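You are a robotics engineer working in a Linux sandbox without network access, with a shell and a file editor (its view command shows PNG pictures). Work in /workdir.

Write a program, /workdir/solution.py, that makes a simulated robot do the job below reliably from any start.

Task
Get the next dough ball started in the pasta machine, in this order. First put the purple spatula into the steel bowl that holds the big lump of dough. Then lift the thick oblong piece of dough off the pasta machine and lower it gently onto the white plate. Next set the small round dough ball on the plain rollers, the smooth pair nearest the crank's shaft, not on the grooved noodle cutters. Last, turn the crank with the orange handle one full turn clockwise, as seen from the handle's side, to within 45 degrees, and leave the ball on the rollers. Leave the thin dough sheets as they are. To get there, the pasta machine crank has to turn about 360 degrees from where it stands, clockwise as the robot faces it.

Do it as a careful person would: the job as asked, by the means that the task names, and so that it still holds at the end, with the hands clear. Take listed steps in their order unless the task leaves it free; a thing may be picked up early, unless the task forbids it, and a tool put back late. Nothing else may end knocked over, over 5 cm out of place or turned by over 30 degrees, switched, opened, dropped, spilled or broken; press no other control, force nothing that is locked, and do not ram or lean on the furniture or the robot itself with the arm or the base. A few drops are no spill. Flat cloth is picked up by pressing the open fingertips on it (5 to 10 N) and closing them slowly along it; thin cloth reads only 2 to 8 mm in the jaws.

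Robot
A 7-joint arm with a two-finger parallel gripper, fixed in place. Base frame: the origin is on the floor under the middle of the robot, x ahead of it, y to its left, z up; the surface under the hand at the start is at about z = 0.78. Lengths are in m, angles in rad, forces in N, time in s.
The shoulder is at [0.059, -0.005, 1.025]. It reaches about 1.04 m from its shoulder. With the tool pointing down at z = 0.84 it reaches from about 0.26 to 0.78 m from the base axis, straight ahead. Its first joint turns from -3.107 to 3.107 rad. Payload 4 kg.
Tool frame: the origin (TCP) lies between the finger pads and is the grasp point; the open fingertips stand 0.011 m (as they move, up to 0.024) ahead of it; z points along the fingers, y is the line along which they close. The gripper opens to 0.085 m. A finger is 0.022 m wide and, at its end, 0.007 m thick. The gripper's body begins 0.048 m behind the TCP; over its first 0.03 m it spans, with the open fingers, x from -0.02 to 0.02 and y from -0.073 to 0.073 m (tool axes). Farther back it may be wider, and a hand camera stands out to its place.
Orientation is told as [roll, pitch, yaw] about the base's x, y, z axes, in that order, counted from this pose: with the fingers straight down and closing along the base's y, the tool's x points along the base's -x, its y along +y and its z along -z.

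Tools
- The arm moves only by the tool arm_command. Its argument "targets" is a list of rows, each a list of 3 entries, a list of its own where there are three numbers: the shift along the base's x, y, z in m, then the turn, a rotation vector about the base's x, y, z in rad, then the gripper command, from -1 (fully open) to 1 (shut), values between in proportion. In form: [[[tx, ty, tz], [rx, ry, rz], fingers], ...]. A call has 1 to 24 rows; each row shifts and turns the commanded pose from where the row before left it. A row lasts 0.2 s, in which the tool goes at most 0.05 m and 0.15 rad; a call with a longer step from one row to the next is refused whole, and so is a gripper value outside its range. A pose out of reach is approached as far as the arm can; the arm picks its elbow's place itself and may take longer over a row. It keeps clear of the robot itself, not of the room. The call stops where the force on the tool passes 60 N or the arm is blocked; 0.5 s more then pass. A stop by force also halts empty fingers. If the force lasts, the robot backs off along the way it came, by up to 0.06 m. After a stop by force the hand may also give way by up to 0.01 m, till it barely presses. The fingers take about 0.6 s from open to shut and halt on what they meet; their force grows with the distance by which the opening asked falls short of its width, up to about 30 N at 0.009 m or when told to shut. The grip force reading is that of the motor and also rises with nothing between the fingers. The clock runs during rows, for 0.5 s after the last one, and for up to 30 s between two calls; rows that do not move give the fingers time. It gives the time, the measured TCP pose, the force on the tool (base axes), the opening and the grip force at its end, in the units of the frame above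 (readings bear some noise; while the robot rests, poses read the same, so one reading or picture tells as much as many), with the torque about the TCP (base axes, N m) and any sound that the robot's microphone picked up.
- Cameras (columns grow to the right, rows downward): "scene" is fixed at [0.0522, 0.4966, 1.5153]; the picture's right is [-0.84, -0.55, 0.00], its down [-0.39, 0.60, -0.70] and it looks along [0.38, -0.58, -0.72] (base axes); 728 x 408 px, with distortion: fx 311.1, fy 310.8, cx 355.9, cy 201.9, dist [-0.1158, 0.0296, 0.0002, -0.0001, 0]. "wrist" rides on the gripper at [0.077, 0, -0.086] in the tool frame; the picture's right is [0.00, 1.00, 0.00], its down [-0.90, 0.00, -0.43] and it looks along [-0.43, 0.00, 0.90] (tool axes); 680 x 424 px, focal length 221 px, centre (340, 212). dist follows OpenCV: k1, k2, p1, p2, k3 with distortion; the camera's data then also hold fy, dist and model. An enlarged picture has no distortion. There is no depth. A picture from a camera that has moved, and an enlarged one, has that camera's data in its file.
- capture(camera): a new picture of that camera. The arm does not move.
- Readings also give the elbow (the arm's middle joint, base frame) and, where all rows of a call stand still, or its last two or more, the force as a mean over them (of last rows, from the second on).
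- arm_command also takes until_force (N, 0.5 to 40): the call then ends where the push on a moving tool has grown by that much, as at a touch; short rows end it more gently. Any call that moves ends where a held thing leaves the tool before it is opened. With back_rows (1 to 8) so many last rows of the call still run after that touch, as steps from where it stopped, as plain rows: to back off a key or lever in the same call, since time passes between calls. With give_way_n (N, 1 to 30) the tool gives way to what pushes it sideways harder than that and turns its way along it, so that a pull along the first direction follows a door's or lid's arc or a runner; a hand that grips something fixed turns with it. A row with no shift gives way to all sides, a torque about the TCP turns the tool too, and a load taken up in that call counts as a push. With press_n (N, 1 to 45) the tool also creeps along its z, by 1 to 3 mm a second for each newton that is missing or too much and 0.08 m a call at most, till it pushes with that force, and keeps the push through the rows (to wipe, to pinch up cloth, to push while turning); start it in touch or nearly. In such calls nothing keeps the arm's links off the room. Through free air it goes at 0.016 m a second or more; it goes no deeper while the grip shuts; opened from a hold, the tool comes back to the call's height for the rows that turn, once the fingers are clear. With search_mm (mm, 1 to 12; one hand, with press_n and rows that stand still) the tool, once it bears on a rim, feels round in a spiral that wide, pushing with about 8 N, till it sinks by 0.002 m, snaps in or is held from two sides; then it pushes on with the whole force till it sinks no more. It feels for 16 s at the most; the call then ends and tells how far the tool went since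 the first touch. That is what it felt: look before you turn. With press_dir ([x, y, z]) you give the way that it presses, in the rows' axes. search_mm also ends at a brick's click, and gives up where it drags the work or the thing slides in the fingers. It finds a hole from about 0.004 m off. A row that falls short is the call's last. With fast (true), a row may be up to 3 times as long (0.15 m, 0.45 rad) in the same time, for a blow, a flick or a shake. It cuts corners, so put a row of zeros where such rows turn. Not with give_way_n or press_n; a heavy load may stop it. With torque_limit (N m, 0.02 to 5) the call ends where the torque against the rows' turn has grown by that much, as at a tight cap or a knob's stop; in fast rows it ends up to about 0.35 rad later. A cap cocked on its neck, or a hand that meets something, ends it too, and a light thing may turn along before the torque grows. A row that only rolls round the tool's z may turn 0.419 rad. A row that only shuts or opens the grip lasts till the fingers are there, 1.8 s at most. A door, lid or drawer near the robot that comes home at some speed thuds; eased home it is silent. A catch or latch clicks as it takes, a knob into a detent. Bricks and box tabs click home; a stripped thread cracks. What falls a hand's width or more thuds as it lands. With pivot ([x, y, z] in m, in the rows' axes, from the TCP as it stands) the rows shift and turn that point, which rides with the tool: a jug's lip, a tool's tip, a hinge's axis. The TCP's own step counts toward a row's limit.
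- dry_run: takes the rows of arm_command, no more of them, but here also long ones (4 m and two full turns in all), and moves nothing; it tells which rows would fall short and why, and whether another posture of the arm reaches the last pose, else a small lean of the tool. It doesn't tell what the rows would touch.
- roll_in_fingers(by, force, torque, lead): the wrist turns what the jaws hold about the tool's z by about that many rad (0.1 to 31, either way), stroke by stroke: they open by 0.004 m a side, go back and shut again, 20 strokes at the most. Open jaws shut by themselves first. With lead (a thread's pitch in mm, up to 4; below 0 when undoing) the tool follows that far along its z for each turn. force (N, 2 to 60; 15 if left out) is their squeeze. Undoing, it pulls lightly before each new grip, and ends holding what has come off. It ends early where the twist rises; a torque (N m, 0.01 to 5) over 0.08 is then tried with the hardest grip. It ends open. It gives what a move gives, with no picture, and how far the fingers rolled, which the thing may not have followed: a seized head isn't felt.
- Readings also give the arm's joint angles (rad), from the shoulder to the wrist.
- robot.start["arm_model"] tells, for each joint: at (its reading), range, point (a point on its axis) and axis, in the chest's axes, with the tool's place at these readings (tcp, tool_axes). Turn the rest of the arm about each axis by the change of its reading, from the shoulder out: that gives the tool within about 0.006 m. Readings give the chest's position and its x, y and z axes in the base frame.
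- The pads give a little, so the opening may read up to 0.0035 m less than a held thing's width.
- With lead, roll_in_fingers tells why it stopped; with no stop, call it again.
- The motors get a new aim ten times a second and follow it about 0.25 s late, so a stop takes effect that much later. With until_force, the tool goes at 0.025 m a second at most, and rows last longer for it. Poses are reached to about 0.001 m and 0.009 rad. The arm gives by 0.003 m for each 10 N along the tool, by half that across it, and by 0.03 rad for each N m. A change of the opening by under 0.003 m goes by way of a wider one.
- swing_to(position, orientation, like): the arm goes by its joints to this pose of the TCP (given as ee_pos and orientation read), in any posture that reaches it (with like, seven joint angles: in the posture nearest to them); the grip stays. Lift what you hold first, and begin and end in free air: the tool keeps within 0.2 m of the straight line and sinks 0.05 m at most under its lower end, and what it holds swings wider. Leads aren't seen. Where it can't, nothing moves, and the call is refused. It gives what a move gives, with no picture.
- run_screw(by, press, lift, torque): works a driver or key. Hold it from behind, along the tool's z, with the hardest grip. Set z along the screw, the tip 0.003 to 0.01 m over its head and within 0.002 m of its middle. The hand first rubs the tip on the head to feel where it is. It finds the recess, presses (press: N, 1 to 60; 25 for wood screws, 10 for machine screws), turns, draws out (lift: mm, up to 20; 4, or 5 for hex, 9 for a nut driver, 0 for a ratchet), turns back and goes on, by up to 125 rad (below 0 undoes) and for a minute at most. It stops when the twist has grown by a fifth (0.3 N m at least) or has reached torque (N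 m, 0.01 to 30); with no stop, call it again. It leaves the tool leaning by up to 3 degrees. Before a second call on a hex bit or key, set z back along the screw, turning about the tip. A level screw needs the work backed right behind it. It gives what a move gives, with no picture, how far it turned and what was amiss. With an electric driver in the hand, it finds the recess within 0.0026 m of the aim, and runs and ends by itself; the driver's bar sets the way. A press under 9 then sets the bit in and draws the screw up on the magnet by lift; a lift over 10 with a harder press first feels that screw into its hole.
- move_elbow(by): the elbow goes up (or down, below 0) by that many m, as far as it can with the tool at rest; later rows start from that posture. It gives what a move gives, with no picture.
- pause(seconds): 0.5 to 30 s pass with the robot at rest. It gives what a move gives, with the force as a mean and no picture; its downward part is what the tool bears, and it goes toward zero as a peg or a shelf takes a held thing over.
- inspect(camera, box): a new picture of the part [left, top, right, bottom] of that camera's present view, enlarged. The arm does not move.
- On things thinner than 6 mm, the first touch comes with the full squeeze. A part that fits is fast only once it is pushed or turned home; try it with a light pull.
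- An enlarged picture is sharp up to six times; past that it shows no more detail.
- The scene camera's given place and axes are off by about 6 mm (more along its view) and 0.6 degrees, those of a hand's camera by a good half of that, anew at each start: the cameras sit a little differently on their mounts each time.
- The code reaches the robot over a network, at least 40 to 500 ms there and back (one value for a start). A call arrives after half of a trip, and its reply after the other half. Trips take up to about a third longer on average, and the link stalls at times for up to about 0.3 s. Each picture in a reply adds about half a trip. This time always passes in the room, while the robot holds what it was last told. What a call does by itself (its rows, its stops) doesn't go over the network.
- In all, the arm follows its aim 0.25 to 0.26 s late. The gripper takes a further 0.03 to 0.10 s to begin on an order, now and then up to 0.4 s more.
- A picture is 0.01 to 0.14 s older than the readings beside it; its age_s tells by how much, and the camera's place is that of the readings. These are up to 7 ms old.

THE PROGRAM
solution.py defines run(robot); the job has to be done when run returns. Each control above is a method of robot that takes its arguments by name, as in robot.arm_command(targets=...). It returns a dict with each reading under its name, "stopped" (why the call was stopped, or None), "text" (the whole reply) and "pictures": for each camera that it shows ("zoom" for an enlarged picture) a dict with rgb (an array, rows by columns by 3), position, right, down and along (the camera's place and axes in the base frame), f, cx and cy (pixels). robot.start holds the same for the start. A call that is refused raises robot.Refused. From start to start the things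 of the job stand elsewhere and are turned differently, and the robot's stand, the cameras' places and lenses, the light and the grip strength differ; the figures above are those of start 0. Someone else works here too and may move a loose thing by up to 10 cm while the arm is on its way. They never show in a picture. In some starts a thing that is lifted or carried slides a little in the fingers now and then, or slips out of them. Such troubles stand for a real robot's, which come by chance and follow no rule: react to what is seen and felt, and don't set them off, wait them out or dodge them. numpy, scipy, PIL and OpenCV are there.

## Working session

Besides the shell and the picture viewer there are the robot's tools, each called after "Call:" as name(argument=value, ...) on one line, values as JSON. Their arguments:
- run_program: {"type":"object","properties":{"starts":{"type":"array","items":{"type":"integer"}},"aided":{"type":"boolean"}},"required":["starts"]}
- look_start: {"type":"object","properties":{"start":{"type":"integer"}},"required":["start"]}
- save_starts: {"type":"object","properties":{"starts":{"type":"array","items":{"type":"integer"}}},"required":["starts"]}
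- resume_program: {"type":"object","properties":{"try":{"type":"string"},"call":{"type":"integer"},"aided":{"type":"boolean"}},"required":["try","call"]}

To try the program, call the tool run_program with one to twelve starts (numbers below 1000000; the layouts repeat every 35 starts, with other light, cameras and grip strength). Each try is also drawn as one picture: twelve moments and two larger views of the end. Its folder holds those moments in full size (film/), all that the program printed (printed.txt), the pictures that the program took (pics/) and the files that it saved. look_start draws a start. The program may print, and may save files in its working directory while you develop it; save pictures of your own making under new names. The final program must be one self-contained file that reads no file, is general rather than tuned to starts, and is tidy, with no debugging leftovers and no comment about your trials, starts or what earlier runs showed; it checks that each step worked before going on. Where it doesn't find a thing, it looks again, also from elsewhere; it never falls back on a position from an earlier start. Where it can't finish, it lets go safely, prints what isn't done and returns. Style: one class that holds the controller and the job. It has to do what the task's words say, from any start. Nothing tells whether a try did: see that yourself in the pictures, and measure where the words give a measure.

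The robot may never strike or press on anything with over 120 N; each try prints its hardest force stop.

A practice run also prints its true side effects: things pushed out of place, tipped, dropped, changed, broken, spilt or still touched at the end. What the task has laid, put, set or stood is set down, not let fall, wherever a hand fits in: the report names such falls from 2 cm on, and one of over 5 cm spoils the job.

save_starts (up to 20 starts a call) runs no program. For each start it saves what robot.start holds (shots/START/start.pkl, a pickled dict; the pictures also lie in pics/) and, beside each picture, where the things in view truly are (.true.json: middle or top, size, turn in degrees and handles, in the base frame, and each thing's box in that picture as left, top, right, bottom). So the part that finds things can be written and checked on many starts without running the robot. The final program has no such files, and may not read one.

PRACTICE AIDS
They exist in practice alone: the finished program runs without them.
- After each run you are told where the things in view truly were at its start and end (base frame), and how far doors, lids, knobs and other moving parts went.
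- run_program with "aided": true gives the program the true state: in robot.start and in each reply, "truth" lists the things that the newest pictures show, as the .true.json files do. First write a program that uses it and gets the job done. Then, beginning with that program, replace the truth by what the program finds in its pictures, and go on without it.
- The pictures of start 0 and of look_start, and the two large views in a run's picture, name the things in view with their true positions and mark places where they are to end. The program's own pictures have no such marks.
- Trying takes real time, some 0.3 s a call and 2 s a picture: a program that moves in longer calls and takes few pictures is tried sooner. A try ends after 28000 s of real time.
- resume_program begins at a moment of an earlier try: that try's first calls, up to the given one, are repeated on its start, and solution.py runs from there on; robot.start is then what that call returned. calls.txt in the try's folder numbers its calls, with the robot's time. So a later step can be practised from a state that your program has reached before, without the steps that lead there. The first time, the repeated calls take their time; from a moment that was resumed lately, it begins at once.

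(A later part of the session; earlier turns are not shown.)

Call:
run_program(starts=[1,4,5,8,10,11,13,15], aided=true)

```text
start 1: the program ran to its end; ended at 39 s after 28 calls; force stops 0; side effects: none; picture: runs/009_start1/film.png
truly, at the start (base frame, m): purple spatula middle [0.193, -0.389, 0.784], turned 132.0 degrees; floury dough bowl middle [0.455, -0.322, 0.827], turned -137.0 degrees; flattened dough piece middle [0.06, -0.692, 0.901]; side plate middle [0.221, -0.185, 0.79], turned -45.0 degrees; dough ball middle [0.616, -0.606, 0.795]; pasta machine rollers top [0.094, -0.707, 0.893], turned -138.0 degrees; pasta machine crank middle [0.077, -0.635, 0.871], turned to -0.0 degrees (shut 0.0, open 360.0); dough lump middle [0.472, -0.317, 0.827]
truly, at the end (base frame, m): purple spatula middle [0.193, -0.389, 0.784], turned 132.0 degrees; floury dough bowl middle [0.455, -0.322, 0.827], turned -137.0 degrees; flattened dough piece middle [0.06, -0.692, 0.901]; side plate middle [0.221, -0.185, 0.79], turned -45.0 degrees; dough ball middle [0.616, -0.606, 0.795]; pasta machine rollers top [0.094, -0.707, 0.893], turned -138.0 degrees; pasta machine crank middle [0.077, -0.635, 0.871], turned to -0.0 degrees (shut 0.0, open 360.0); dough lump middle [0.472, -0.317, 0.827]; dough sheet middle [0.444, -0.693, 0.782]; dough sheet middle [0.392, -0.654, 0.782]; dough sheet middle [0.347, -0.608, 0.782]; rested dough strip middle [0.875, -0.335, 0.791]
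truly, parts that move: pasta machine crank turns from 0 (shut) to 360 (open) degrees: -0 at the start, -0 to -0 on the way, -0 at the end; plain roller turns from 0 (shut) to 360 (open) degrees: -0 at the start, -0 to -0 on the way, -0 at the end; left wide noodle roller turns from 0 (shut) to 360 (open) degrees: 0 at the start, 0 to 0 on the way, 0 at the end; right wide noodle roller turns from 0 (shut) to 360 (open) degrees: 0 at the start, 0 to 0 on the way, 0 at the end; thickness dial turns from 0 (shut) to 270 (open) degrees: 45 at the start, 45 to 45 on the way, 45 at the end; left fine noodle roller turns from 0 (shut) to 360 (open) degrees: 0 at the start, 0 to 0 on the way, 0 at the end; right fine noodle roller turns from 0 (shut) to 360 (open) degrees: 0 at the start, 0 to 0 on the way, 0 at the end

start 4: the program ran to its end; ended at 43 s after 28 calls; force stops 0; side effects: none; picture: runs/009_start4/film.png
truly, at the start (base frame, m): purple spatula middle [0.603, -0.146, 0.784], turned -113.0 degrees; floury dough bowl middle [0.758, 0.166, 0.827], turned -176.0 degrees; flattened dough piece middle [0.582, -0.447, 0.901]; side plate middle [0.337, -0.077, 0.79], turned -6.0 degrees; dough ball middle [0.914, 0.007, 0.795]; pasta machine rollers top [0.616, -0.434, 0.893], turned -93.0 degrees; pasta machine crank middle [0.553, -0.395, 0.871], turned to -0.0 degrees (shut 0.0, open 360.0)
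truly, at the end (base frame, m): purple spatula middle [0.603, -0.146, 0.784], turned -113.0 degrees; floury dough bowl middle [0.758, 0.166, 0.827], turned -176.0 degrees; flattened dough piece middle [0.582, -0.447, 0.901]; side plate middle [0.337, -0.077, 0.79], turned -6.0 degrees; dough ball middle [0.914, 0.007, 0.795]; pasta machine rollers top [0.616, -0.434, 0.893], turned -93.0 degrees; pasta machine crank middle [0.553, -0.395, 0.871], turned to -0.0 degrees (shut 0.0, open 360.0); dough lump middle [0.774, 0.16, 0.827]; dough sheet middle [0.854, -0.176, 0.782]; dough sheet middle [0.79, -0.186, 0.782]; dough sheet middle [0.726, -0.185, 0.782]; rested dough strip middle [0.906, 0.382, 0.791]
truly, parts that move: pasta machine crank turns from 0 (shut) to 360 (open) degrees: -0 at the start, -0 to -0 on the way, -0 at the end; plain roller turns from 0 (shut) to 360 (open) degrees: -0 at the start, -0 to -0 on the way, -0 at the end; left wide noodle roller turns from 0 (shut) to 360 (open) degrees: 0 at the start, 0 to 0 on the way, 0 at the end; right wide noodle roller turns from 0 (shut) to 360 (open) degrees: 0 at the start, 0 to 0 on the way, 0 at the end; right fine noodle roller turns from 0 (shut) to 360 (open) degrees: 0 at the start, 0 to 0 on the way, 0 at the end; thickness dial turns from 0 (shut) to 270 (open) degrees: 45 at the start, 45 to 45 on the way, 45 at the end; left fine noodle roller turns from 0 (shut) to 360 (open) degrees: 0 at the start, 0 to 0 on the way, 0 at the end

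start 5: the program ran to its end; ended at 39 s after 28 calls; force stops 0; side effects: none; picture: runs/009_start5/film.png
truly, at the start (base frame, m): purple spatula middle [0.583, -0.112, 0.787], turned 118.0 degrees; floury dough bowl middle [0.608, 0.208, 0.827], turned -90.0 degrees; flattened dough piece middle [0.532, -0.397, 0.901]; side plate middle [0.283, -0.082, 0.79], turned 4.0 degrees; dough ball middle [0.864, 0.057, 0.795]; pasta machine rollers top [0.566, -0.384, 0.893], turned -93.0 degrees; pasta machine crank middle [0.503, -0.345, 0.871], turned to -0.0 degrees (shut 0.0, open 360.0); dough lump middle [0.616, 0.224, 0.827]; dough sheet middle [0.675, -0.135, 0.783]
truly, at the end (base frame, m): purple spatula middle [0.583, -0.112, 0.787], turned 118.0 degrees; floury dough bowl middle [0.608, 0.208, 0.827], turned -90.0 degrees; flattened dough piece middle [0.532, -0.397, 0.901]; side plate middle [0.283, -0.082, 0.79], turned 4.0 degrees; dough ball middle [0.864, 0.057, 0.795]; pasta machine rollers top [0.566, -0.384, 0.893], turned -93.0 degrees; pasta machine crank middle [0.503, -0.345, 0.871], turned to -0.0 degrees (shut 0.0, open 360.0); dough sheet middle [0.804, -0.126, 0.782]; dough sheet middle [0.74, -0.136, 0.782]; dough lump middle [0.616, 0.224, 0.827]; dough sheet middle [0.675, -0.135, 0.783]; rested dough strip middle [0.856, 0.432, 0.791]
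truly, parts that move: pasta machine crank turns from 0 (shut) to 360 (open) degrees: -0 at the start, -0 to -0 on the way, -0 at the end; plain roller turns from 0 (shut) to 360 (open) degrees: -0 at the start, -0 to -0 on the way, -0 at the end; thickness dial turns from 0 (shut) to 270 (open) degrees: 45 at the start, 45 to 45 on the way, 45 at the end; right wide noodle roller turns from 0 (shut) to 360 (open) degrees: 0 at the start, 0 to 0 on the way, 0 at the end; left fine noodle roller turns from 0 (shut) to 360 (open) degrees: 0 at the start, 0 to 0 on the way, 0 at the end; right fine noodle roller turns from 0 (shut) to 360 (open) degrees: 0 at the start, 0 to 0 on the way, 0 at the end; left wide noodle roller turns from 0 (shut) to 360 (open) degrees: 0 at the start, 0 to 0 on the way, 0 at the end

start 8: the program ran to its end; ended at 42 s after 28 calls; force stops 0; side effects: none; picture: runs/009_start8/film.png
truly, at the start (base frame, m): purple spatula middle [0.591, -0.178, 0.785], turned 11.0 degrees; floury dough bowl middle [0.572, 0.136, 0.827], turned 162.0 degrees; flattened dough piece middle [0.582, -0.447, 0.901]; side plate middle [0.324, -0.153, 0.79], turned 90.0 degrees; dough ball middle [0.914, 0.007, 0.795]; pasta machine rollers top [0.616, -0.434, 0.893], turned -93.0 degrees; pasta machine crank middle [0.553, -0.395, 0.871], turned to -0.0 degrees (shut 0.0, open 360.0)
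truly, at the end (base frame, m): purple spatula middle [0.591, -0.178, 0.785], turned 11.0 degrees; floury dough bowl middle [0.572, 0.136, 0.827], turned 162.0 degrees; flattened dough piece middle [0.582, -0.447, 0.901]; side plate middle [0.324, -0.153, 0.79], turned 90.0 degrees; dough ball middle [0.914, 0.007, 0.795]; pasta machine rollers top [0.616, -0.434, 0.893], turned -93.0 degrees; pasta machine crank middle [0.553, -0.395, 0.871], turned to -0.0 degrees (shut 0.0, open 360.0); dough sheet middle [0.854, -0.176, 0.782]; dough sheet middle [0.79, -0.186, 0.782]; dough sheet middle [0.726, -0.185, 0.782]; dough lump middle [0.585, 0.124, 0.827]; rested dough strip middle [0.906, 0.382, 0.791]
truly, parts that move: pasta machine crank turns from 0 (shut) to 360 (open) degrees: -0 at the start, -0 to -0 on the way, -0 at the end; plain roller turns from 0 (shut) to 360 (open) degrees: -0 at the start, -0 to -0 on the way, -0 at the end; left wide noodle roller turns from 0 (shut) to 360 (open) degrees: 0 at the start, 0 to 0 on the way, 0 at the end; right wide noodle roller turns from 0 (shut) to 360 (open) degrees: 0 at the start, 0 to 0 on the way, 0 at the end; thickness dial turns from 0 (shut) to 270 (open) degrees: 45 at the start, 45 to 45 on the way, 45 at the end; right fine noodle roller turns from 0 (shut) to 360 (open) degrees: 0 at the start, 0 to 0 on the way, 0 at the end; left fine noodle roller turns from 0 (shut) to 360 (open) degrees: 0 at the start, 0 to 0 on the way, 0 at the end

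start 10: the program ran to its end; ended at 43 s after 28 calls; force stops 0; side effects: none; picture: runs/009_start10/film.png
truly, at the start (base frame, m): purple spatula middle [0.592, -0.211, 0.784], turned 100.0 degrees; floury dough bowl middle [0.608, 0.158, 0.827], turned -90.0 degrees; flattened dough piece middle [0.532, -0.447, 0.901]; side plate middle [0.33, -0.06, 0.79], turned -90.0 degrees; dough ball middle [0.864, 0.007, 0.795]; pasta machine rollers top [0.566, -0.434, 0.893], turned -93.0 degrees; pasta machine crank middle [0.503, -0.395, 0.871], turned to -0.0 degrees (shut 0.0, open 360.0); dough lump middle [0.616, 0.174, 0.827]
truly, at the end (base frame, m): purple spatula middle [0.592, -0.211, 0.784], turned 100.0 degrees; floury dough bowl middle [0.608, 0.158, 0.827], turned -90.0 degrees; flattened dough piece middle [0.532, -0.447, 0.901]; side plate middle [0.33, -0.06, 0.79], turned -90.0 degrees; dough ball middle [0.864, 0.007, 0.795]; pasta machine rollers top [0.566, -0.434, 0.893], turned -93.0 degrees; pasta machine crank middle [0.503, -0.395, 0.871], turned to -0.0 degrees (shut 0.0, open 360.0); dough sheet middle [0.804, -0.176, 0.782]; dough lump middle [0.616, 0.174, 0.827]; dough sheet middle [0.74, -0.186, 0.782]; dough sheet middle [0.676, -0.185, 0.782]; rested dough strip middle [0.856, 0.382, 0.791]
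truly, parts that move: pasta machine crank turns from 0 (shut) to 360 (open) degrees: -0 at the start, -0 to -0 on the way, -0 at the end; plain roller turns from 0 (shut) to 360 (open) degrees: -0 at the start, -0 to -0 on the way, -0 at the end; right wide noodle roller turns from 0 (shut) to 360 (open) degrees: 0 at the start, 0 to 0 on the way, 0 at the end; left fine noodle roller turns from 0 (shut) to 360 (open) degrees: 0 at the start, 0 to 0 on the way, 0 at the end; right fine noodle roller turns from 0 (shut) to 360 (open) degrees: 0 at the start, 0 to 0 on the way, 0 at the end; thickness dial turns from 0 (shut) to 270 (open) degrees: 45 at the start, 45 to 45 on the way, 45 at the end; left wide noodle roller turns from 0 (shut) to 360 (open) degrees: 0 at the start, 0 to 0 on the way, 0 at the end

start 11: the program ran to its end; ended at 44 s after 28 calls; force stops 0; side effects: none; picture: runs/009_start11/film.png
truly, at the start (base frame, m): purple spatula middle [0.522, -0.196, 0.784], turned -151.0 degrees; floury dough bowl middle [0.625, 0.08, 0.827], turned 84.0 degrees; flattened dough piece middle [0.532, -0.447, 0.901]; side plate middle [0.33, -0.06, 0.79], turned -90.0 degrees; dough ball middle [0.864, 0.007, 0.795]; pasta machine rollers top [0.566, -0.434, 0.893], turned -93.0 degrees; pasta machine crank middle [0.503, -0.395, 0.871], turned to -0.0 degrees (shut 0.0, open 360.0); dough lump middle [0.616, 0.065, 0.827]; dough sheet middle [0.676, -0.185, 0.782]
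truly, at the end (base frame, m): purple spatula middle [0.522, -0.196, 0.784], turned -151.0 degrees; floury dough bowl middle [0.625, 0.08, 0.827], turned 84.0 degrees; flattened dough piece middle [0.532, -0.447, 0.901]; side plate middle [0.33, -0.06, 0.79], turned -90.0 degrees; dough ball middle [0.864, 0.007, 0.795]; pasta machine rollers top [0.566, -0.434, 0.893], turned -93.0 degrees; pasta machine crank middle [0.503, -0.395, 0.871], turned to -0.0 degrees (shut 0.0, open 360.0); dough lump middle [0.616, 0.065, 0.827]; dough sheet middle [0.804, -0.176, 0.782]; dough sheet middle [0.74, -0.185, 0.782]; dough sheet middle [0.676, -0.185, 0.782]; rested dough strip middle [0.856, 0.382, 0.791]
truly, parts that move: pasta machine crank turns from 0 (shut) to 360 (open) degrees: -0 at the start, -0 to -0 on the way, -0 at the end; plain roller turns from 0 (shut) to 360 (open) degrees: -0 at the start, -0 to -0 on the way, -0 at the end; left wide noodle roller turns from 0 (shut) to 360 (open) degrees: 0 at the start, 0 to 0 on the way, 0 at the end; right wide noodle roller turns from 0 (shut) to 360 (open) degrees: 0 at the start, 0 to 0 on the way, 0 at the end; thickness dial turns from 0 (shut) to 270 (open) degrees: 45 at the start, 45 to 45 on the way, 45 at the end; left fine noodle roller turns from 0 (shut) to 360 (open) degrees: 0 at the start, 0 to 0 on the way, 0 at the end; right fine noodle roller turns from 0 (shut) to 360 (open) degrees: 0 at the start, 0 to 0 on the way, 0 at the end

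start 13: the program ran to its end; ended at 37 s after 28 calls; force stops 0; side effects: none; picture: runs/009_start13/film.png
truly, at the start (base frame, m): purple spatula middle [0.335, -0.214, 0.784], turned 171.0 degrees; floury dough bowl middle [0.615, 0.096, 0.827], turned 85.0 degrees; flattened dough piece middle [0.532, -0.447, 0.901]; side plate middle [0.306, 0.073, 0.79], turned 48.0 degrees; dough ball middle [0.864, 0.007, 0.795]; pasta machine rollers top [0.566, -0.434, 0.893], turned -93.0 degrees; pasta machine crank middle [0.503, -0.395, 0.871], turned to -0.0 degrees (shut 0.0, open 360.0); dough lump middle [0.606, 0.081, 0.827]
truly, at the end (base frame, m): purple spatula middle [0.335, -0.214, 0.784], turned 171.0 degrees; floury dough bowl middle [0.615, 0.096, 0.827], turned 85.0 degrees; flattened dough piece middle [0.532, -0.447, 0.901]; side plate middle [0.306, 0.073, 0.79], turned 48.0 degrees; dough ball middle [0.864, 0.007, 0.795]; pasta machine rollers top [0.566, -0.434, 0.893], turned -93.0 degrees; pasta machine crank middle [0.503, -0.395, 0.871], turned to -0.0 degrees (shut 0.0, open 360.0); dough lump middle [0.606, 0.081, 0.827]; dough sheet middle [0.804, -0.176, 0.782]; dough sheet middle [0.74, -0.186, 0.782]; dough sheet middle [0.676, -0.185, 0.782]; rested dough strip middle [0.856, 0.382, 0.791]
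truly, parts that move: pasta machine crank turns from 0 (shut) to 360 (open) degrees: -0 at the start, -0 to -0 on the way, -0 at the end; plain roller turns from 0 (shut) to 360 (open) degrees: -0 at the start, -0 to -0 on the way, -0 at the end; right wide noodle roller turns from 0 (shut) to 360 (open) degrees: 0 at the start, 0 to 0 on the way, 0 at the end; right fine noodle roller turns from 0 (shut) to 360 (open) degrees: 0 at the start, 0 to 0 on the way, 0 at the end; thickness dial turns from 0 (shut) to 270 (open) degrees: 45 at the start, 45 to 45 on the way, 45 at the end; left wide noodle roller turns from 0 (shut) to 360 (open) degrees: 0 at the start, 0 to 0 on the way, 0 at the end; left fine noodle roller turns from 0 (shut) to 360 (open) degrees: 0 at the start, 0 to 0 on the way, 0 at the end

start 15: the program ran to its end; ended at 42 s after 28 calls; force stops 0; side effects: none; picture: runs/009_start15/film.png
truly, at the start (base frame, m): purple spatula middle [0.42, -0.119, 0.784], turned -19.0 degrees; floury dough bowl middle [0.653, 0.148, 0.827], turned 82.0 degrees; flattened dough piece middle [0.532, -0.447, 0.901]; side plate middle [0.355, 0.118, 0.79], turned -173.0 degrees; dough ball middle [0.864, 0.007, 0.795]; pasta machine rollers top [0.566, -0.434, 0.893], turned -93.0 degrees; pasta machine crank middle [0.503, -0.395, 0.871], turned to -0.0 degrees (shut 0.0, open 360.0); dough lump middle [0.644, 0.133, 0.827]
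truly, at the end (base frame, m): purple spatula middle [0.42, -0.119, 0.784], turned -19.0 degrees; floury dough bowl middle [0.653, 0.148, 0.827], turned 82.0 degrees; flattened dough piece middle [0.532, -0.447, 0.901]; side plate middle [0.355, 0.118, 0.79], turned -173.0 degrees; dough ball middle [0.864, 0.007, 0.795]; pasta machine rollers top [0.566, -0.434, 0.893], turned -93.0 degrees; pasta machine crank middle [0.503, -0.395, 0.871], turned to -0.0 degrees (shut 0.0, open 360.0); dough lump middle [0.644, 0.133, 0.827]; dough sheet middle [0.804, -0.176, 0.782]; dough sheet middle [0.74, -0.186, 0.782]; dough sheet middle [0.676, -0.185, 0.782]; rested dough strip middle [0.856, 0.382, 0.791]
truly, parts that move: pasta machine crank turns from 0 (shut) to 360 (open) degrees: -0 at the start, -0 to -0 on the way, -0 at the end; plain roller turns from 0 (shut) to 360 (open) degrees: -0 at the start, -0 to -0 on the way, -0 at the end; thickness dial turns from 0 (shut) to 270 (open) degrees: 45 at the start, 45 to 45 on the way, 45 at the end; right wide noodle roller turns from 0 (shut) to 360 (open) degrees: 0 at the start, 0 to 0 on the way, 0 at the end; left fine noodle roller turns from 0 (shut) to 360 (open) degrees: 0 at the start, 0 to 0 on the way, 0 at the end; right fine noodle roller turns from 0 (shut) to 360 (open) degrees: 0 at the start, 0 to 0 on the way, 0 at the end; left wide noodle roller turns from 0 (shut) to 360 (open) degrees: 0 at the start, 0 to 0 on the way, 0 at the end
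```

```bash
cd /workdir && ls -la . src dev runs && cat src/00_head.py src/10_motion.py src/20_views.py dev/collect.py
```

```text
.:
total 44
drwxr-xr-x  8 agent agent  4096 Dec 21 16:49 .
drwxr-xr-x 22 root  root   4096 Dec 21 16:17 ..
drwxr-xr-x  3 agent agent  4096 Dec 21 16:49 dev
drwxr-xr-x  2 agent agent  4096 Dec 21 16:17 pics
drwxr-xr-x 23 agent agent  4096 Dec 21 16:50 runs
drwxr-xr-x 22 agent agent  4096 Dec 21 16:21 shots
-rw-r--r--  1 agent agent 11455 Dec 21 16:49 solution.py
drwxr-xr-x  2 agent agent  4096 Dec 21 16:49 src
drwxr-xr-x  3 agent agent  4096 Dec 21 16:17 start0

dev:
total 7832
drwxr-xr-x 3 agent agent    4096 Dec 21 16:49 .
drwxr-xr-x 8 agent agent    4096 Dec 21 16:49 ..
-rw-r--r-- 1 agent agent  387328 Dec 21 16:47 H.npy
drwxr-xr-x 2 agent agent    4096 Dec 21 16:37 __pycache__
-rw-r--r-- 1 agent agent  661554 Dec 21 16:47 a.png
-rw-r--r-- 1 agent agent 2372361 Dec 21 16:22 b.png
-rw-r--r-- 1 agent agent    2718 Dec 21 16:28 ba.py
-rw-r--r-- 1 agent agent    2391 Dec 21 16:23 base.py
-rw-r--r-- 1 agent agent    2356 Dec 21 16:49 collect.py
-rw-rw-rw- 1 agent agent       1 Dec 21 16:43 count.txt
-rw-r--r-- 1 agent agent    5843 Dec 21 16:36 ctl.py
-rw-r--r-- 1 agent agent 2272630 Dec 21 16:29 free.png
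-rwxr-xr-x 1 agent agent      47 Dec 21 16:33 last.sh
-rw-r--r-- 1 agent agent     753 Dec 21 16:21 mont.py
-rw-r--r-- 1 agent agent    1123 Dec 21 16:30 ortho.py
-rw-r--r-- 1 agent agent 2243317 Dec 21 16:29 piece.png
-rw-r--r-- 1 agent agent    2214 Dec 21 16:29 sect.py
-rw-r--r-- 1 agent agent     465 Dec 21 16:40 short.py
-rw-r--r-- 1 agent agent     876 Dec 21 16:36 t1.py
-rw-r--r-- 1 agent agent    2001 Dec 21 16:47 t2.py
-rw-r--r-- 1 agent agent    1116 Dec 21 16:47 t3.py
-rw-r--r-- 1 agent agent    1414 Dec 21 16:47 t4.py

runs:
total 92
drwxr-xr-x 23 agent agent 4096 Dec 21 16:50 .
drwxr-xr-x  8 agent agent 4096 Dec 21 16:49 ..
drwxr-xr-x  4 agent agent 4096 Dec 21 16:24 002_start0
drwxr-xr-x  4 agent agent 4096 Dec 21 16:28 003_start0
drwxr-xr-x  4 agent agent 4096 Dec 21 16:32 004_start0
drwxr-xr-x  4 agent agent 4096 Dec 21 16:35 005_start0
drwxr-xr-x  4 agent agent 4096 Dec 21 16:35 005_start2
drwxr-xr-x  4 agent agent 4096 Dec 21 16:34 005_start3
drwxr-xr-x  4 agent agent 4096 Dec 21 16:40 006_start2
drwxr-xr-x  4 agent agent 4096 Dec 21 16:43 007_start0
drwxr-xr-x  4 agent agent 4096 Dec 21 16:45 008_start105
drwxr-xr-x  4 agent agent 4096 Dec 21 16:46 008_start140
drwxr-xr-x  4 agent agent 4096 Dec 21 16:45 008_start175
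drwxr-xr-x  4 agent agent 4096 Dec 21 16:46 008_start35
drwxr-xr-x  4 agent agent 4096 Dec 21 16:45 008_start70
drwxr-xr-x  4 agent agent 4096 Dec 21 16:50 009_start1
drwxr-xr-x  4 agent agent 4096 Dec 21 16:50 009_start10
drwxr-xr-x  4 agent agent 4096 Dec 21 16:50 009_start11
drwxr-xr-x  4 agent agent 4096 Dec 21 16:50 009_start13
drwxr-xr-x  4 agent agent 4096 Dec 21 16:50 009_start15
drwxr-xr-x  4 agent agent 4096 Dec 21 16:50 009_start4
drwxr-xr-x  4 agent agent 4096 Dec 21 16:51 009_start5
drwxr-xr-x  4 agent agent 4096 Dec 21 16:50 009_start8

src:
total 24
drwxr-xr-x 2 agent agent 4096 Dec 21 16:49 .
drwxr-xr-x 8 agent agent 4096 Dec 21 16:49 ..
-rw-r--r-- 1 agent agent 1555 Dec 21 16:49 00_head.py
-rw-r--r-- 1 agent agent 5610 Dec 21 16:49 10_motion.py
-rw-r--r-- 1 agent agent 1934 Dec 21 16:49 20_views.py
"""Start the next dough ball in the pasta machine.

The spatula goes into the bowl, the oblong piece of dough onto the plate and the
ball onto the plain rollers; then the crank is turned once. Units are m, rad and N.
"""
import itertools
from types import SimpleNamespace

import cv2
import numpy as np
from scipy import ndimage
from scipy.optimize import least_squares
from scipy.spatial.transform import Rotation

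UP = np.array([0.0, 0.0, 1.0])
TOOL_DOWN = np.diag([-1.0, 1.0, -1.0])

# The arm and its hand.
OPEN = 0.085
HAND_LENGTH = 0.31
WRIST_REACH = (0.275, 0.712)
CAMERA_AT = np.array([0.077, 0.0, -0.086])


def turn(vector):
    return Rotation.from_rotvec(vector).as_matrix()


def turn_vector(matrix):
    return Rotation.from_matrix(matrix).as_rotvec()


def unit(vector):
    return np.asarray(vector, float) / max(np.linalg.norm(vector), 1e-9)


def wrap(angle):
    return (angle + np.pi) % (2 * np.pi) - np.pi


def heading(angle):
    return np.array([np.cos(angle), np.sin(angle), 0.0])


def bearing(vector):
    return np.arctan2(vector[1], vector[0])


def flat_distance(a, b):
    return np.hypot(a[0] - b[0], a[1] - b[1])


def tool_axes(spin, lean=0.0, toward=0.0):
    """Tool axes with the camera on the side `spin` and the fingers leaning `toward`."""
    return turn(-lean * heading(toward + np.pi / 2)) @ turn((spin + np.pi) * UP) @ TOOL_DOWN


def tip_ahead(width):
    """How far the fingertips stand ahead of the TCP at an opening."""
    return 0.011 + 0.94 * (np.sqrt(0.0571 ** 2 - (width / 2 - 0.0049) ** 2) - 0.043)


class PastaJob:
    """The arm's controller, the perception and the four steps of the job."""

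    def __init__(self, robot):
        self.robot = robot
        self.arm = robot.start["arm_model"]
        self.chest = np.array(robot.start["chest position"])
        self.shoulder = self.chest + self.arm["point"][1]
        self.mount_error = np.zeros(6)
        self.table = 0.78
        self.lost = False
        self.read(robot.start)
        self.aim, self.aim_axes, self.opening = self.pos, self.axes, OPEN

    # ---- Moving ----

    def read(self, reply):
        self.pos = np.array(reply["ee_pos"])
        self.axes = Rotation.from_euler("xyz", reply["orientation"]).as_matrix() @ TOOL_DOWN
        self.width = reply["width"]
        self.joints = np.array(reply["joint angles"])

    def azimuth(self, point):
        return bearing(point - self.shoulder)

    def tool_pose(self, joints):
        pos, axes = np.array(self.arm["tcp"]), np.array(self.arm["tool_axes"]).T
        for i in reversed(range(7)):
            step = turn(unit(self.arm["axis"][i]) * (joints[i] - self.arm["at"][i]))
            pos = step @ (pos - self.arm["point"][i]) + self.arm["point"][i]
            axes = step @ axes
        return pos + self.chest, axes

    def posture(self, pos, axes):
        """Joint angles, with the elbow up, that bring the tool to a pose."""
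        azimuth = self.azimuth(pos)
        low, high = np.array(self.arm["range"]).T
        guess = [-azimuth, 0.5, 0, 1.3, 0, 1.3, wrap(self.spin_and_tilt(axes)[0] - azimuth)]

        def miss(joints):
            p, r = self.tool_pose(joints)
            return np.r_[10 * (p - pos), 3 * turn_vector(r @ axes.T), 0.03 * joints[2]]

        guess = np.clip(guess, low + 0.06, high - 0.06)
        return least_squares(miss, guess, bounds=(low + 0.05, high - 0.05)).x

    @staticmethod
    def spin_and_tilt(axes):
        normal = np.cross(-UP, axes[:, 2])
        tilt = unit(normal) * np.arccos(np.clip(-axes[2, 2], -1, 1))
        return bearing(turn(-tilt) @ axes[:, 0]), tilt

    def in_reach(self, pos, axes):
        distance = np.linalg.norm(pos - HAND_LENGTH * axes[:, 2] - self.shoulder)
        return WRIST_REACH[0] <= distance <= WRIST_REACH[1]

    def upright(self, pos, spin):
        """The most nearly vertical tool axes with which the arm reaches a point."""
        for lean in sorted(np.arange(-0.6, 0.9, 0.03), key=abs):
            axes = tool_axes(spin, lean, self.azimuth(pos))
            if self.in_reach(pos, axes):
                return axes
        raise RuntimeError("a place that the job needs is out of reach")

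    def outward(self, pos, spin):
        """Of a spin and its opposite, the one that keeps the last joint near its middle."""
        return spin if abs(wrap(spin - self.azimuth(pos))) <= np.pi / 2 else spin + np.pi

    def swing(self, pos, axes):
        """Go to a pose in free air by the joints, ending with the elbow up."""
        angles = Rotation.from_matrix(axes @ TOOL_DOWN).as_euler("xyz")
        try:
            self.read(self.robot.swing_to(position=pos.tolist(), orientation=angles.tolist(),
                                          like=self.posture(pos, axes).tolist()))
        except self.robot.Refused:
            return False
        self.aim, self.aim_axes = self.pos, self.axes
        return True

    def follow(self, poses, **options):
        """Run through poses, one a row. False if the arm was stopped on the way."""
        fingers = float(np.clip(1 - 2 * self.opening / OPEN, -1, 1))
        for first in range(0, len(poses), 24):
            rows = []
            for pos, axes in poses[first:first + 24]:
                rows.append([(pos - self.aim).tolist(),
                             turn_vector(axes @ self.aim_axes.T).tolist(), fingers])
                self.aim, self.aim_axes = pos, axes
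            reply = self.robot.arm_command(targets=rows, **options)
            self.read(reply)
            if reply["stopped"]:
                self.lost |= "left the tool" in reply["stopped"]
                self.aim, self.aim_axes = self.pos, self.axes
                return False
        return True

    def move(self, pos, axes=None, step=0.04, **options):
        """Go straight to a pose, spinning the way round that the last joint allows."""
        axes = self.aim_axes if axes is None else axes
        (spin0, tilt0), (spin1, tilt1) = self.spin_and_tilt(self.aim_axes), self.spin_and_tilt(axes)
        spin = wrap(spin1 - spin0)
        if abs(spin) > 0.3:
            here, there = self.azimuth(self.aim), self.azimuth(pos)
            spin = wrap(there - here) + wrap(spin1 - there) - wrap(spin0 - here)
        count = int(1 + max(np.linalg.norm(pos - self.aim) / step,
                            (abs(spin) + np.linalg.norm(tilt1 - tilt0)) / (0.07 + 1.5 * step)))
        poses = [(self.aim + u * (pos - self.aim),
                  turn(tilt0 + u * (tilt1 - tilt0)) @ tool_axes(spin0 + u * spin))
                 for u in np.arange(1, count + 1) / count]
        return self.follow(poses, **options)

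    def shift(self, offset, step=0.02, **options):
        return self.move(self.aim + offset, step=step, **options)

    def settle(self, pos, axes):
        """Take out what the measured pose still lacks of a pose just gone to."""
        for _ in range(2):
            if 0.0008 < np.linalg.norm(pos - self.pos) < 0.01:
                self.move(self.aim + pos - self.pos, axes @ self.axes.T @ self.aim_axes)

    def grip(self, opening):
        self.opening = opening
        return self.follow([(self.aim, self.aim_axes)] * 2)

    # ---- Pictures ----

    def view(self, picture, on_hand=True):
        """A picture with its camera; the hand camera's mount error is taken out."""
        u, _, vt = np.linalg.svd(np.c_[picture["right"], picture["down"], picture["along"]])
        axes, pos = u @ vt, np.array(picture["position"], float)
        if on_hand:
            pos, axes = pos + axes @ self.mount_error[:3], axes @ turn(self.mount_error[3:])
        return SimpleNamespace(
            rgb=picture["rgb"], pos=pos, axes=axes, on_hand=on_hand,
            focal=np.array([picture["f"], picture.get("fy", picture["f"])]),
            centre=np.array([picture["cx"], picture["cy"]]) - 0.5,
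            dist=np.array(picture.get("dist", np.zeros(5)), float))

    @staticmethod
    def slopes(view, points):
        local = (points - view.pos) @ view.axes
        return local[..., :2] / np.maximum(local[..., 2:], 1e-3)

    def project(self, view, points):
        slopes = np.clip(self.slopes(view, points), -3, 3)
        r2 = (slopes ** 2).sum(-1, keepdims=True)
        return slopes * (1 + view.dist[0] * r2 + view.dist[1] * r2 ** 2) * view.focal + view.centre

    def photo(self):
        return self.robot.capture(camera="wrist")["pictures"]["wrist"]

    def close_up(self, point, radius):
        """An enlarged hand camera picture of what lies within a radius of a point."""
        frame = self.view(self.robot.start["pictures"]["wrist"])
        height, width = frame.rgb.shape[:2]
        frame.pos, frame.axes = self.pos + self.axes @ CAMERA_AT, self.axes @ self.camera_axes
        pixels = self.project(frame, point + radius * np.r_[frame.axes.T, -frame.axes.T])
        low = np.clip(pixels.min(0), 0, [width - 40, height - 40])
        high = np.clip(pixels.max(0), low + 40, [width, height])
        reply = self.robot.inspect(camera="wrist", box=[int(v) for v in (*low, *high)])
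        return self.view(reply["pictures"]["zoom"])


import pickle
def run(robot):
    j=PastaJob(robot); out={}; T={}
    w=j.view(robot.start['pictures']['wrist']); j.camera_axes=j.axes.T@w.axes
    class R:
        def __getattr__(s,n):
            f=getattr(robot,n)
            if n in('start','Refused'): return f
            def g(**k):
                r=f(**k)
                for t in r.get('truth') or []: T[t['name']]=t
                if r.get('stopped'): print(n,r['stopped'])
                s.last=r
                return r
            return g
    j.robot=R()
    for t in robot.start['truth']: T[t['name']]=t
    def keep(n):
        p=list(j.robot.last['pictures'].values())[0]; out[n]=dict(p,truth=dict(T),q=j.joints,ee=j.pos,eeR=j.axes)
    C=lambda n: np.array(T[n]['centre'])
    out['s0']=dict(robot.start['pictures']['wrist'],truth=dict(T)); out['scene']=robot.start['pictures']['scene']
    az=j.azimuth(C('purple spatula'))
    for i,(da,r,z,spin,lean) in enumerate(((0.1,0.36,1.16,0,0.1),(-0.15,0.42,1.13,1.5,0.0),(0.15,0.5,1.08,0,0.55),(0.55,0.42,1.13,-1.5,0.0),(0.3,0.32,1.12,-0.2,-0.15))):
        p=j.shoulder*[1,1,0]+r*heading(az+da)+z*UP; A=tool_axes(az+da+spin,lean,az+da)
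        if i==0:
            if not j.swing(p,A): print('refused'); j.move(p,A)
        else: j.move(p,A)
        j.photo(); keep(f's{i+1}')
    t=T['pasta machine rollers']; yaw=np.radians(t['yaw']+90); O=np.array(t['top']); h=np.array(T['pasta machine crank']['handles'][0])
    for i,s in enumerate((-0.06,0.06)):
        p=h+0.16*UP+s*heading(yaw+np.pi/2)-0.03*heading(yaw); j.move(p,tool_axes(yaw)); j.close_up(h,0.07); keep(f'h{i}')
    p=O+0.13*UP-0.06*heading(yaw); j.move(p,j.upright(p,yaw)); j.close_up(O,0.09); keep('m0')
    p=O+0.12*UP-0.06*heading(yaw)+0.07*heading(yaw+np.pi/2); j.move(p,j.upright(p,yaw)); j.close_up(O,0.09); keep('m1')
    s=C('purple spatula'); p=s+0.19*UP; j.move(p,j.upright(p,j.outward(p,np.radians(T['purple spatula']['yaw'])))); j.close_up(s,0.17); keep('sp')
    for i,s in enumerate((-0.06,0,0.06)):
        b=C('floury dough bowl'); a=j.azimuth(b); p=b+0.22*UP-0.06*heading(a)+s*heading(a+np.pi/2); j.move(p,j.upright(p,a)); j.close_up(b+0.03*UP,0.14); keep(f'b{i}')
    if 'dough ball' in T:
        b=C('dough ball'); a=j.azimuth(b); A=tool_axes(a,0.55,a); j.move(b-0.2*A[:,2],A); j.close_up(b,0.07); keep('ba')
    pickle.dump(out,open('data.pkl','wb'))
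```

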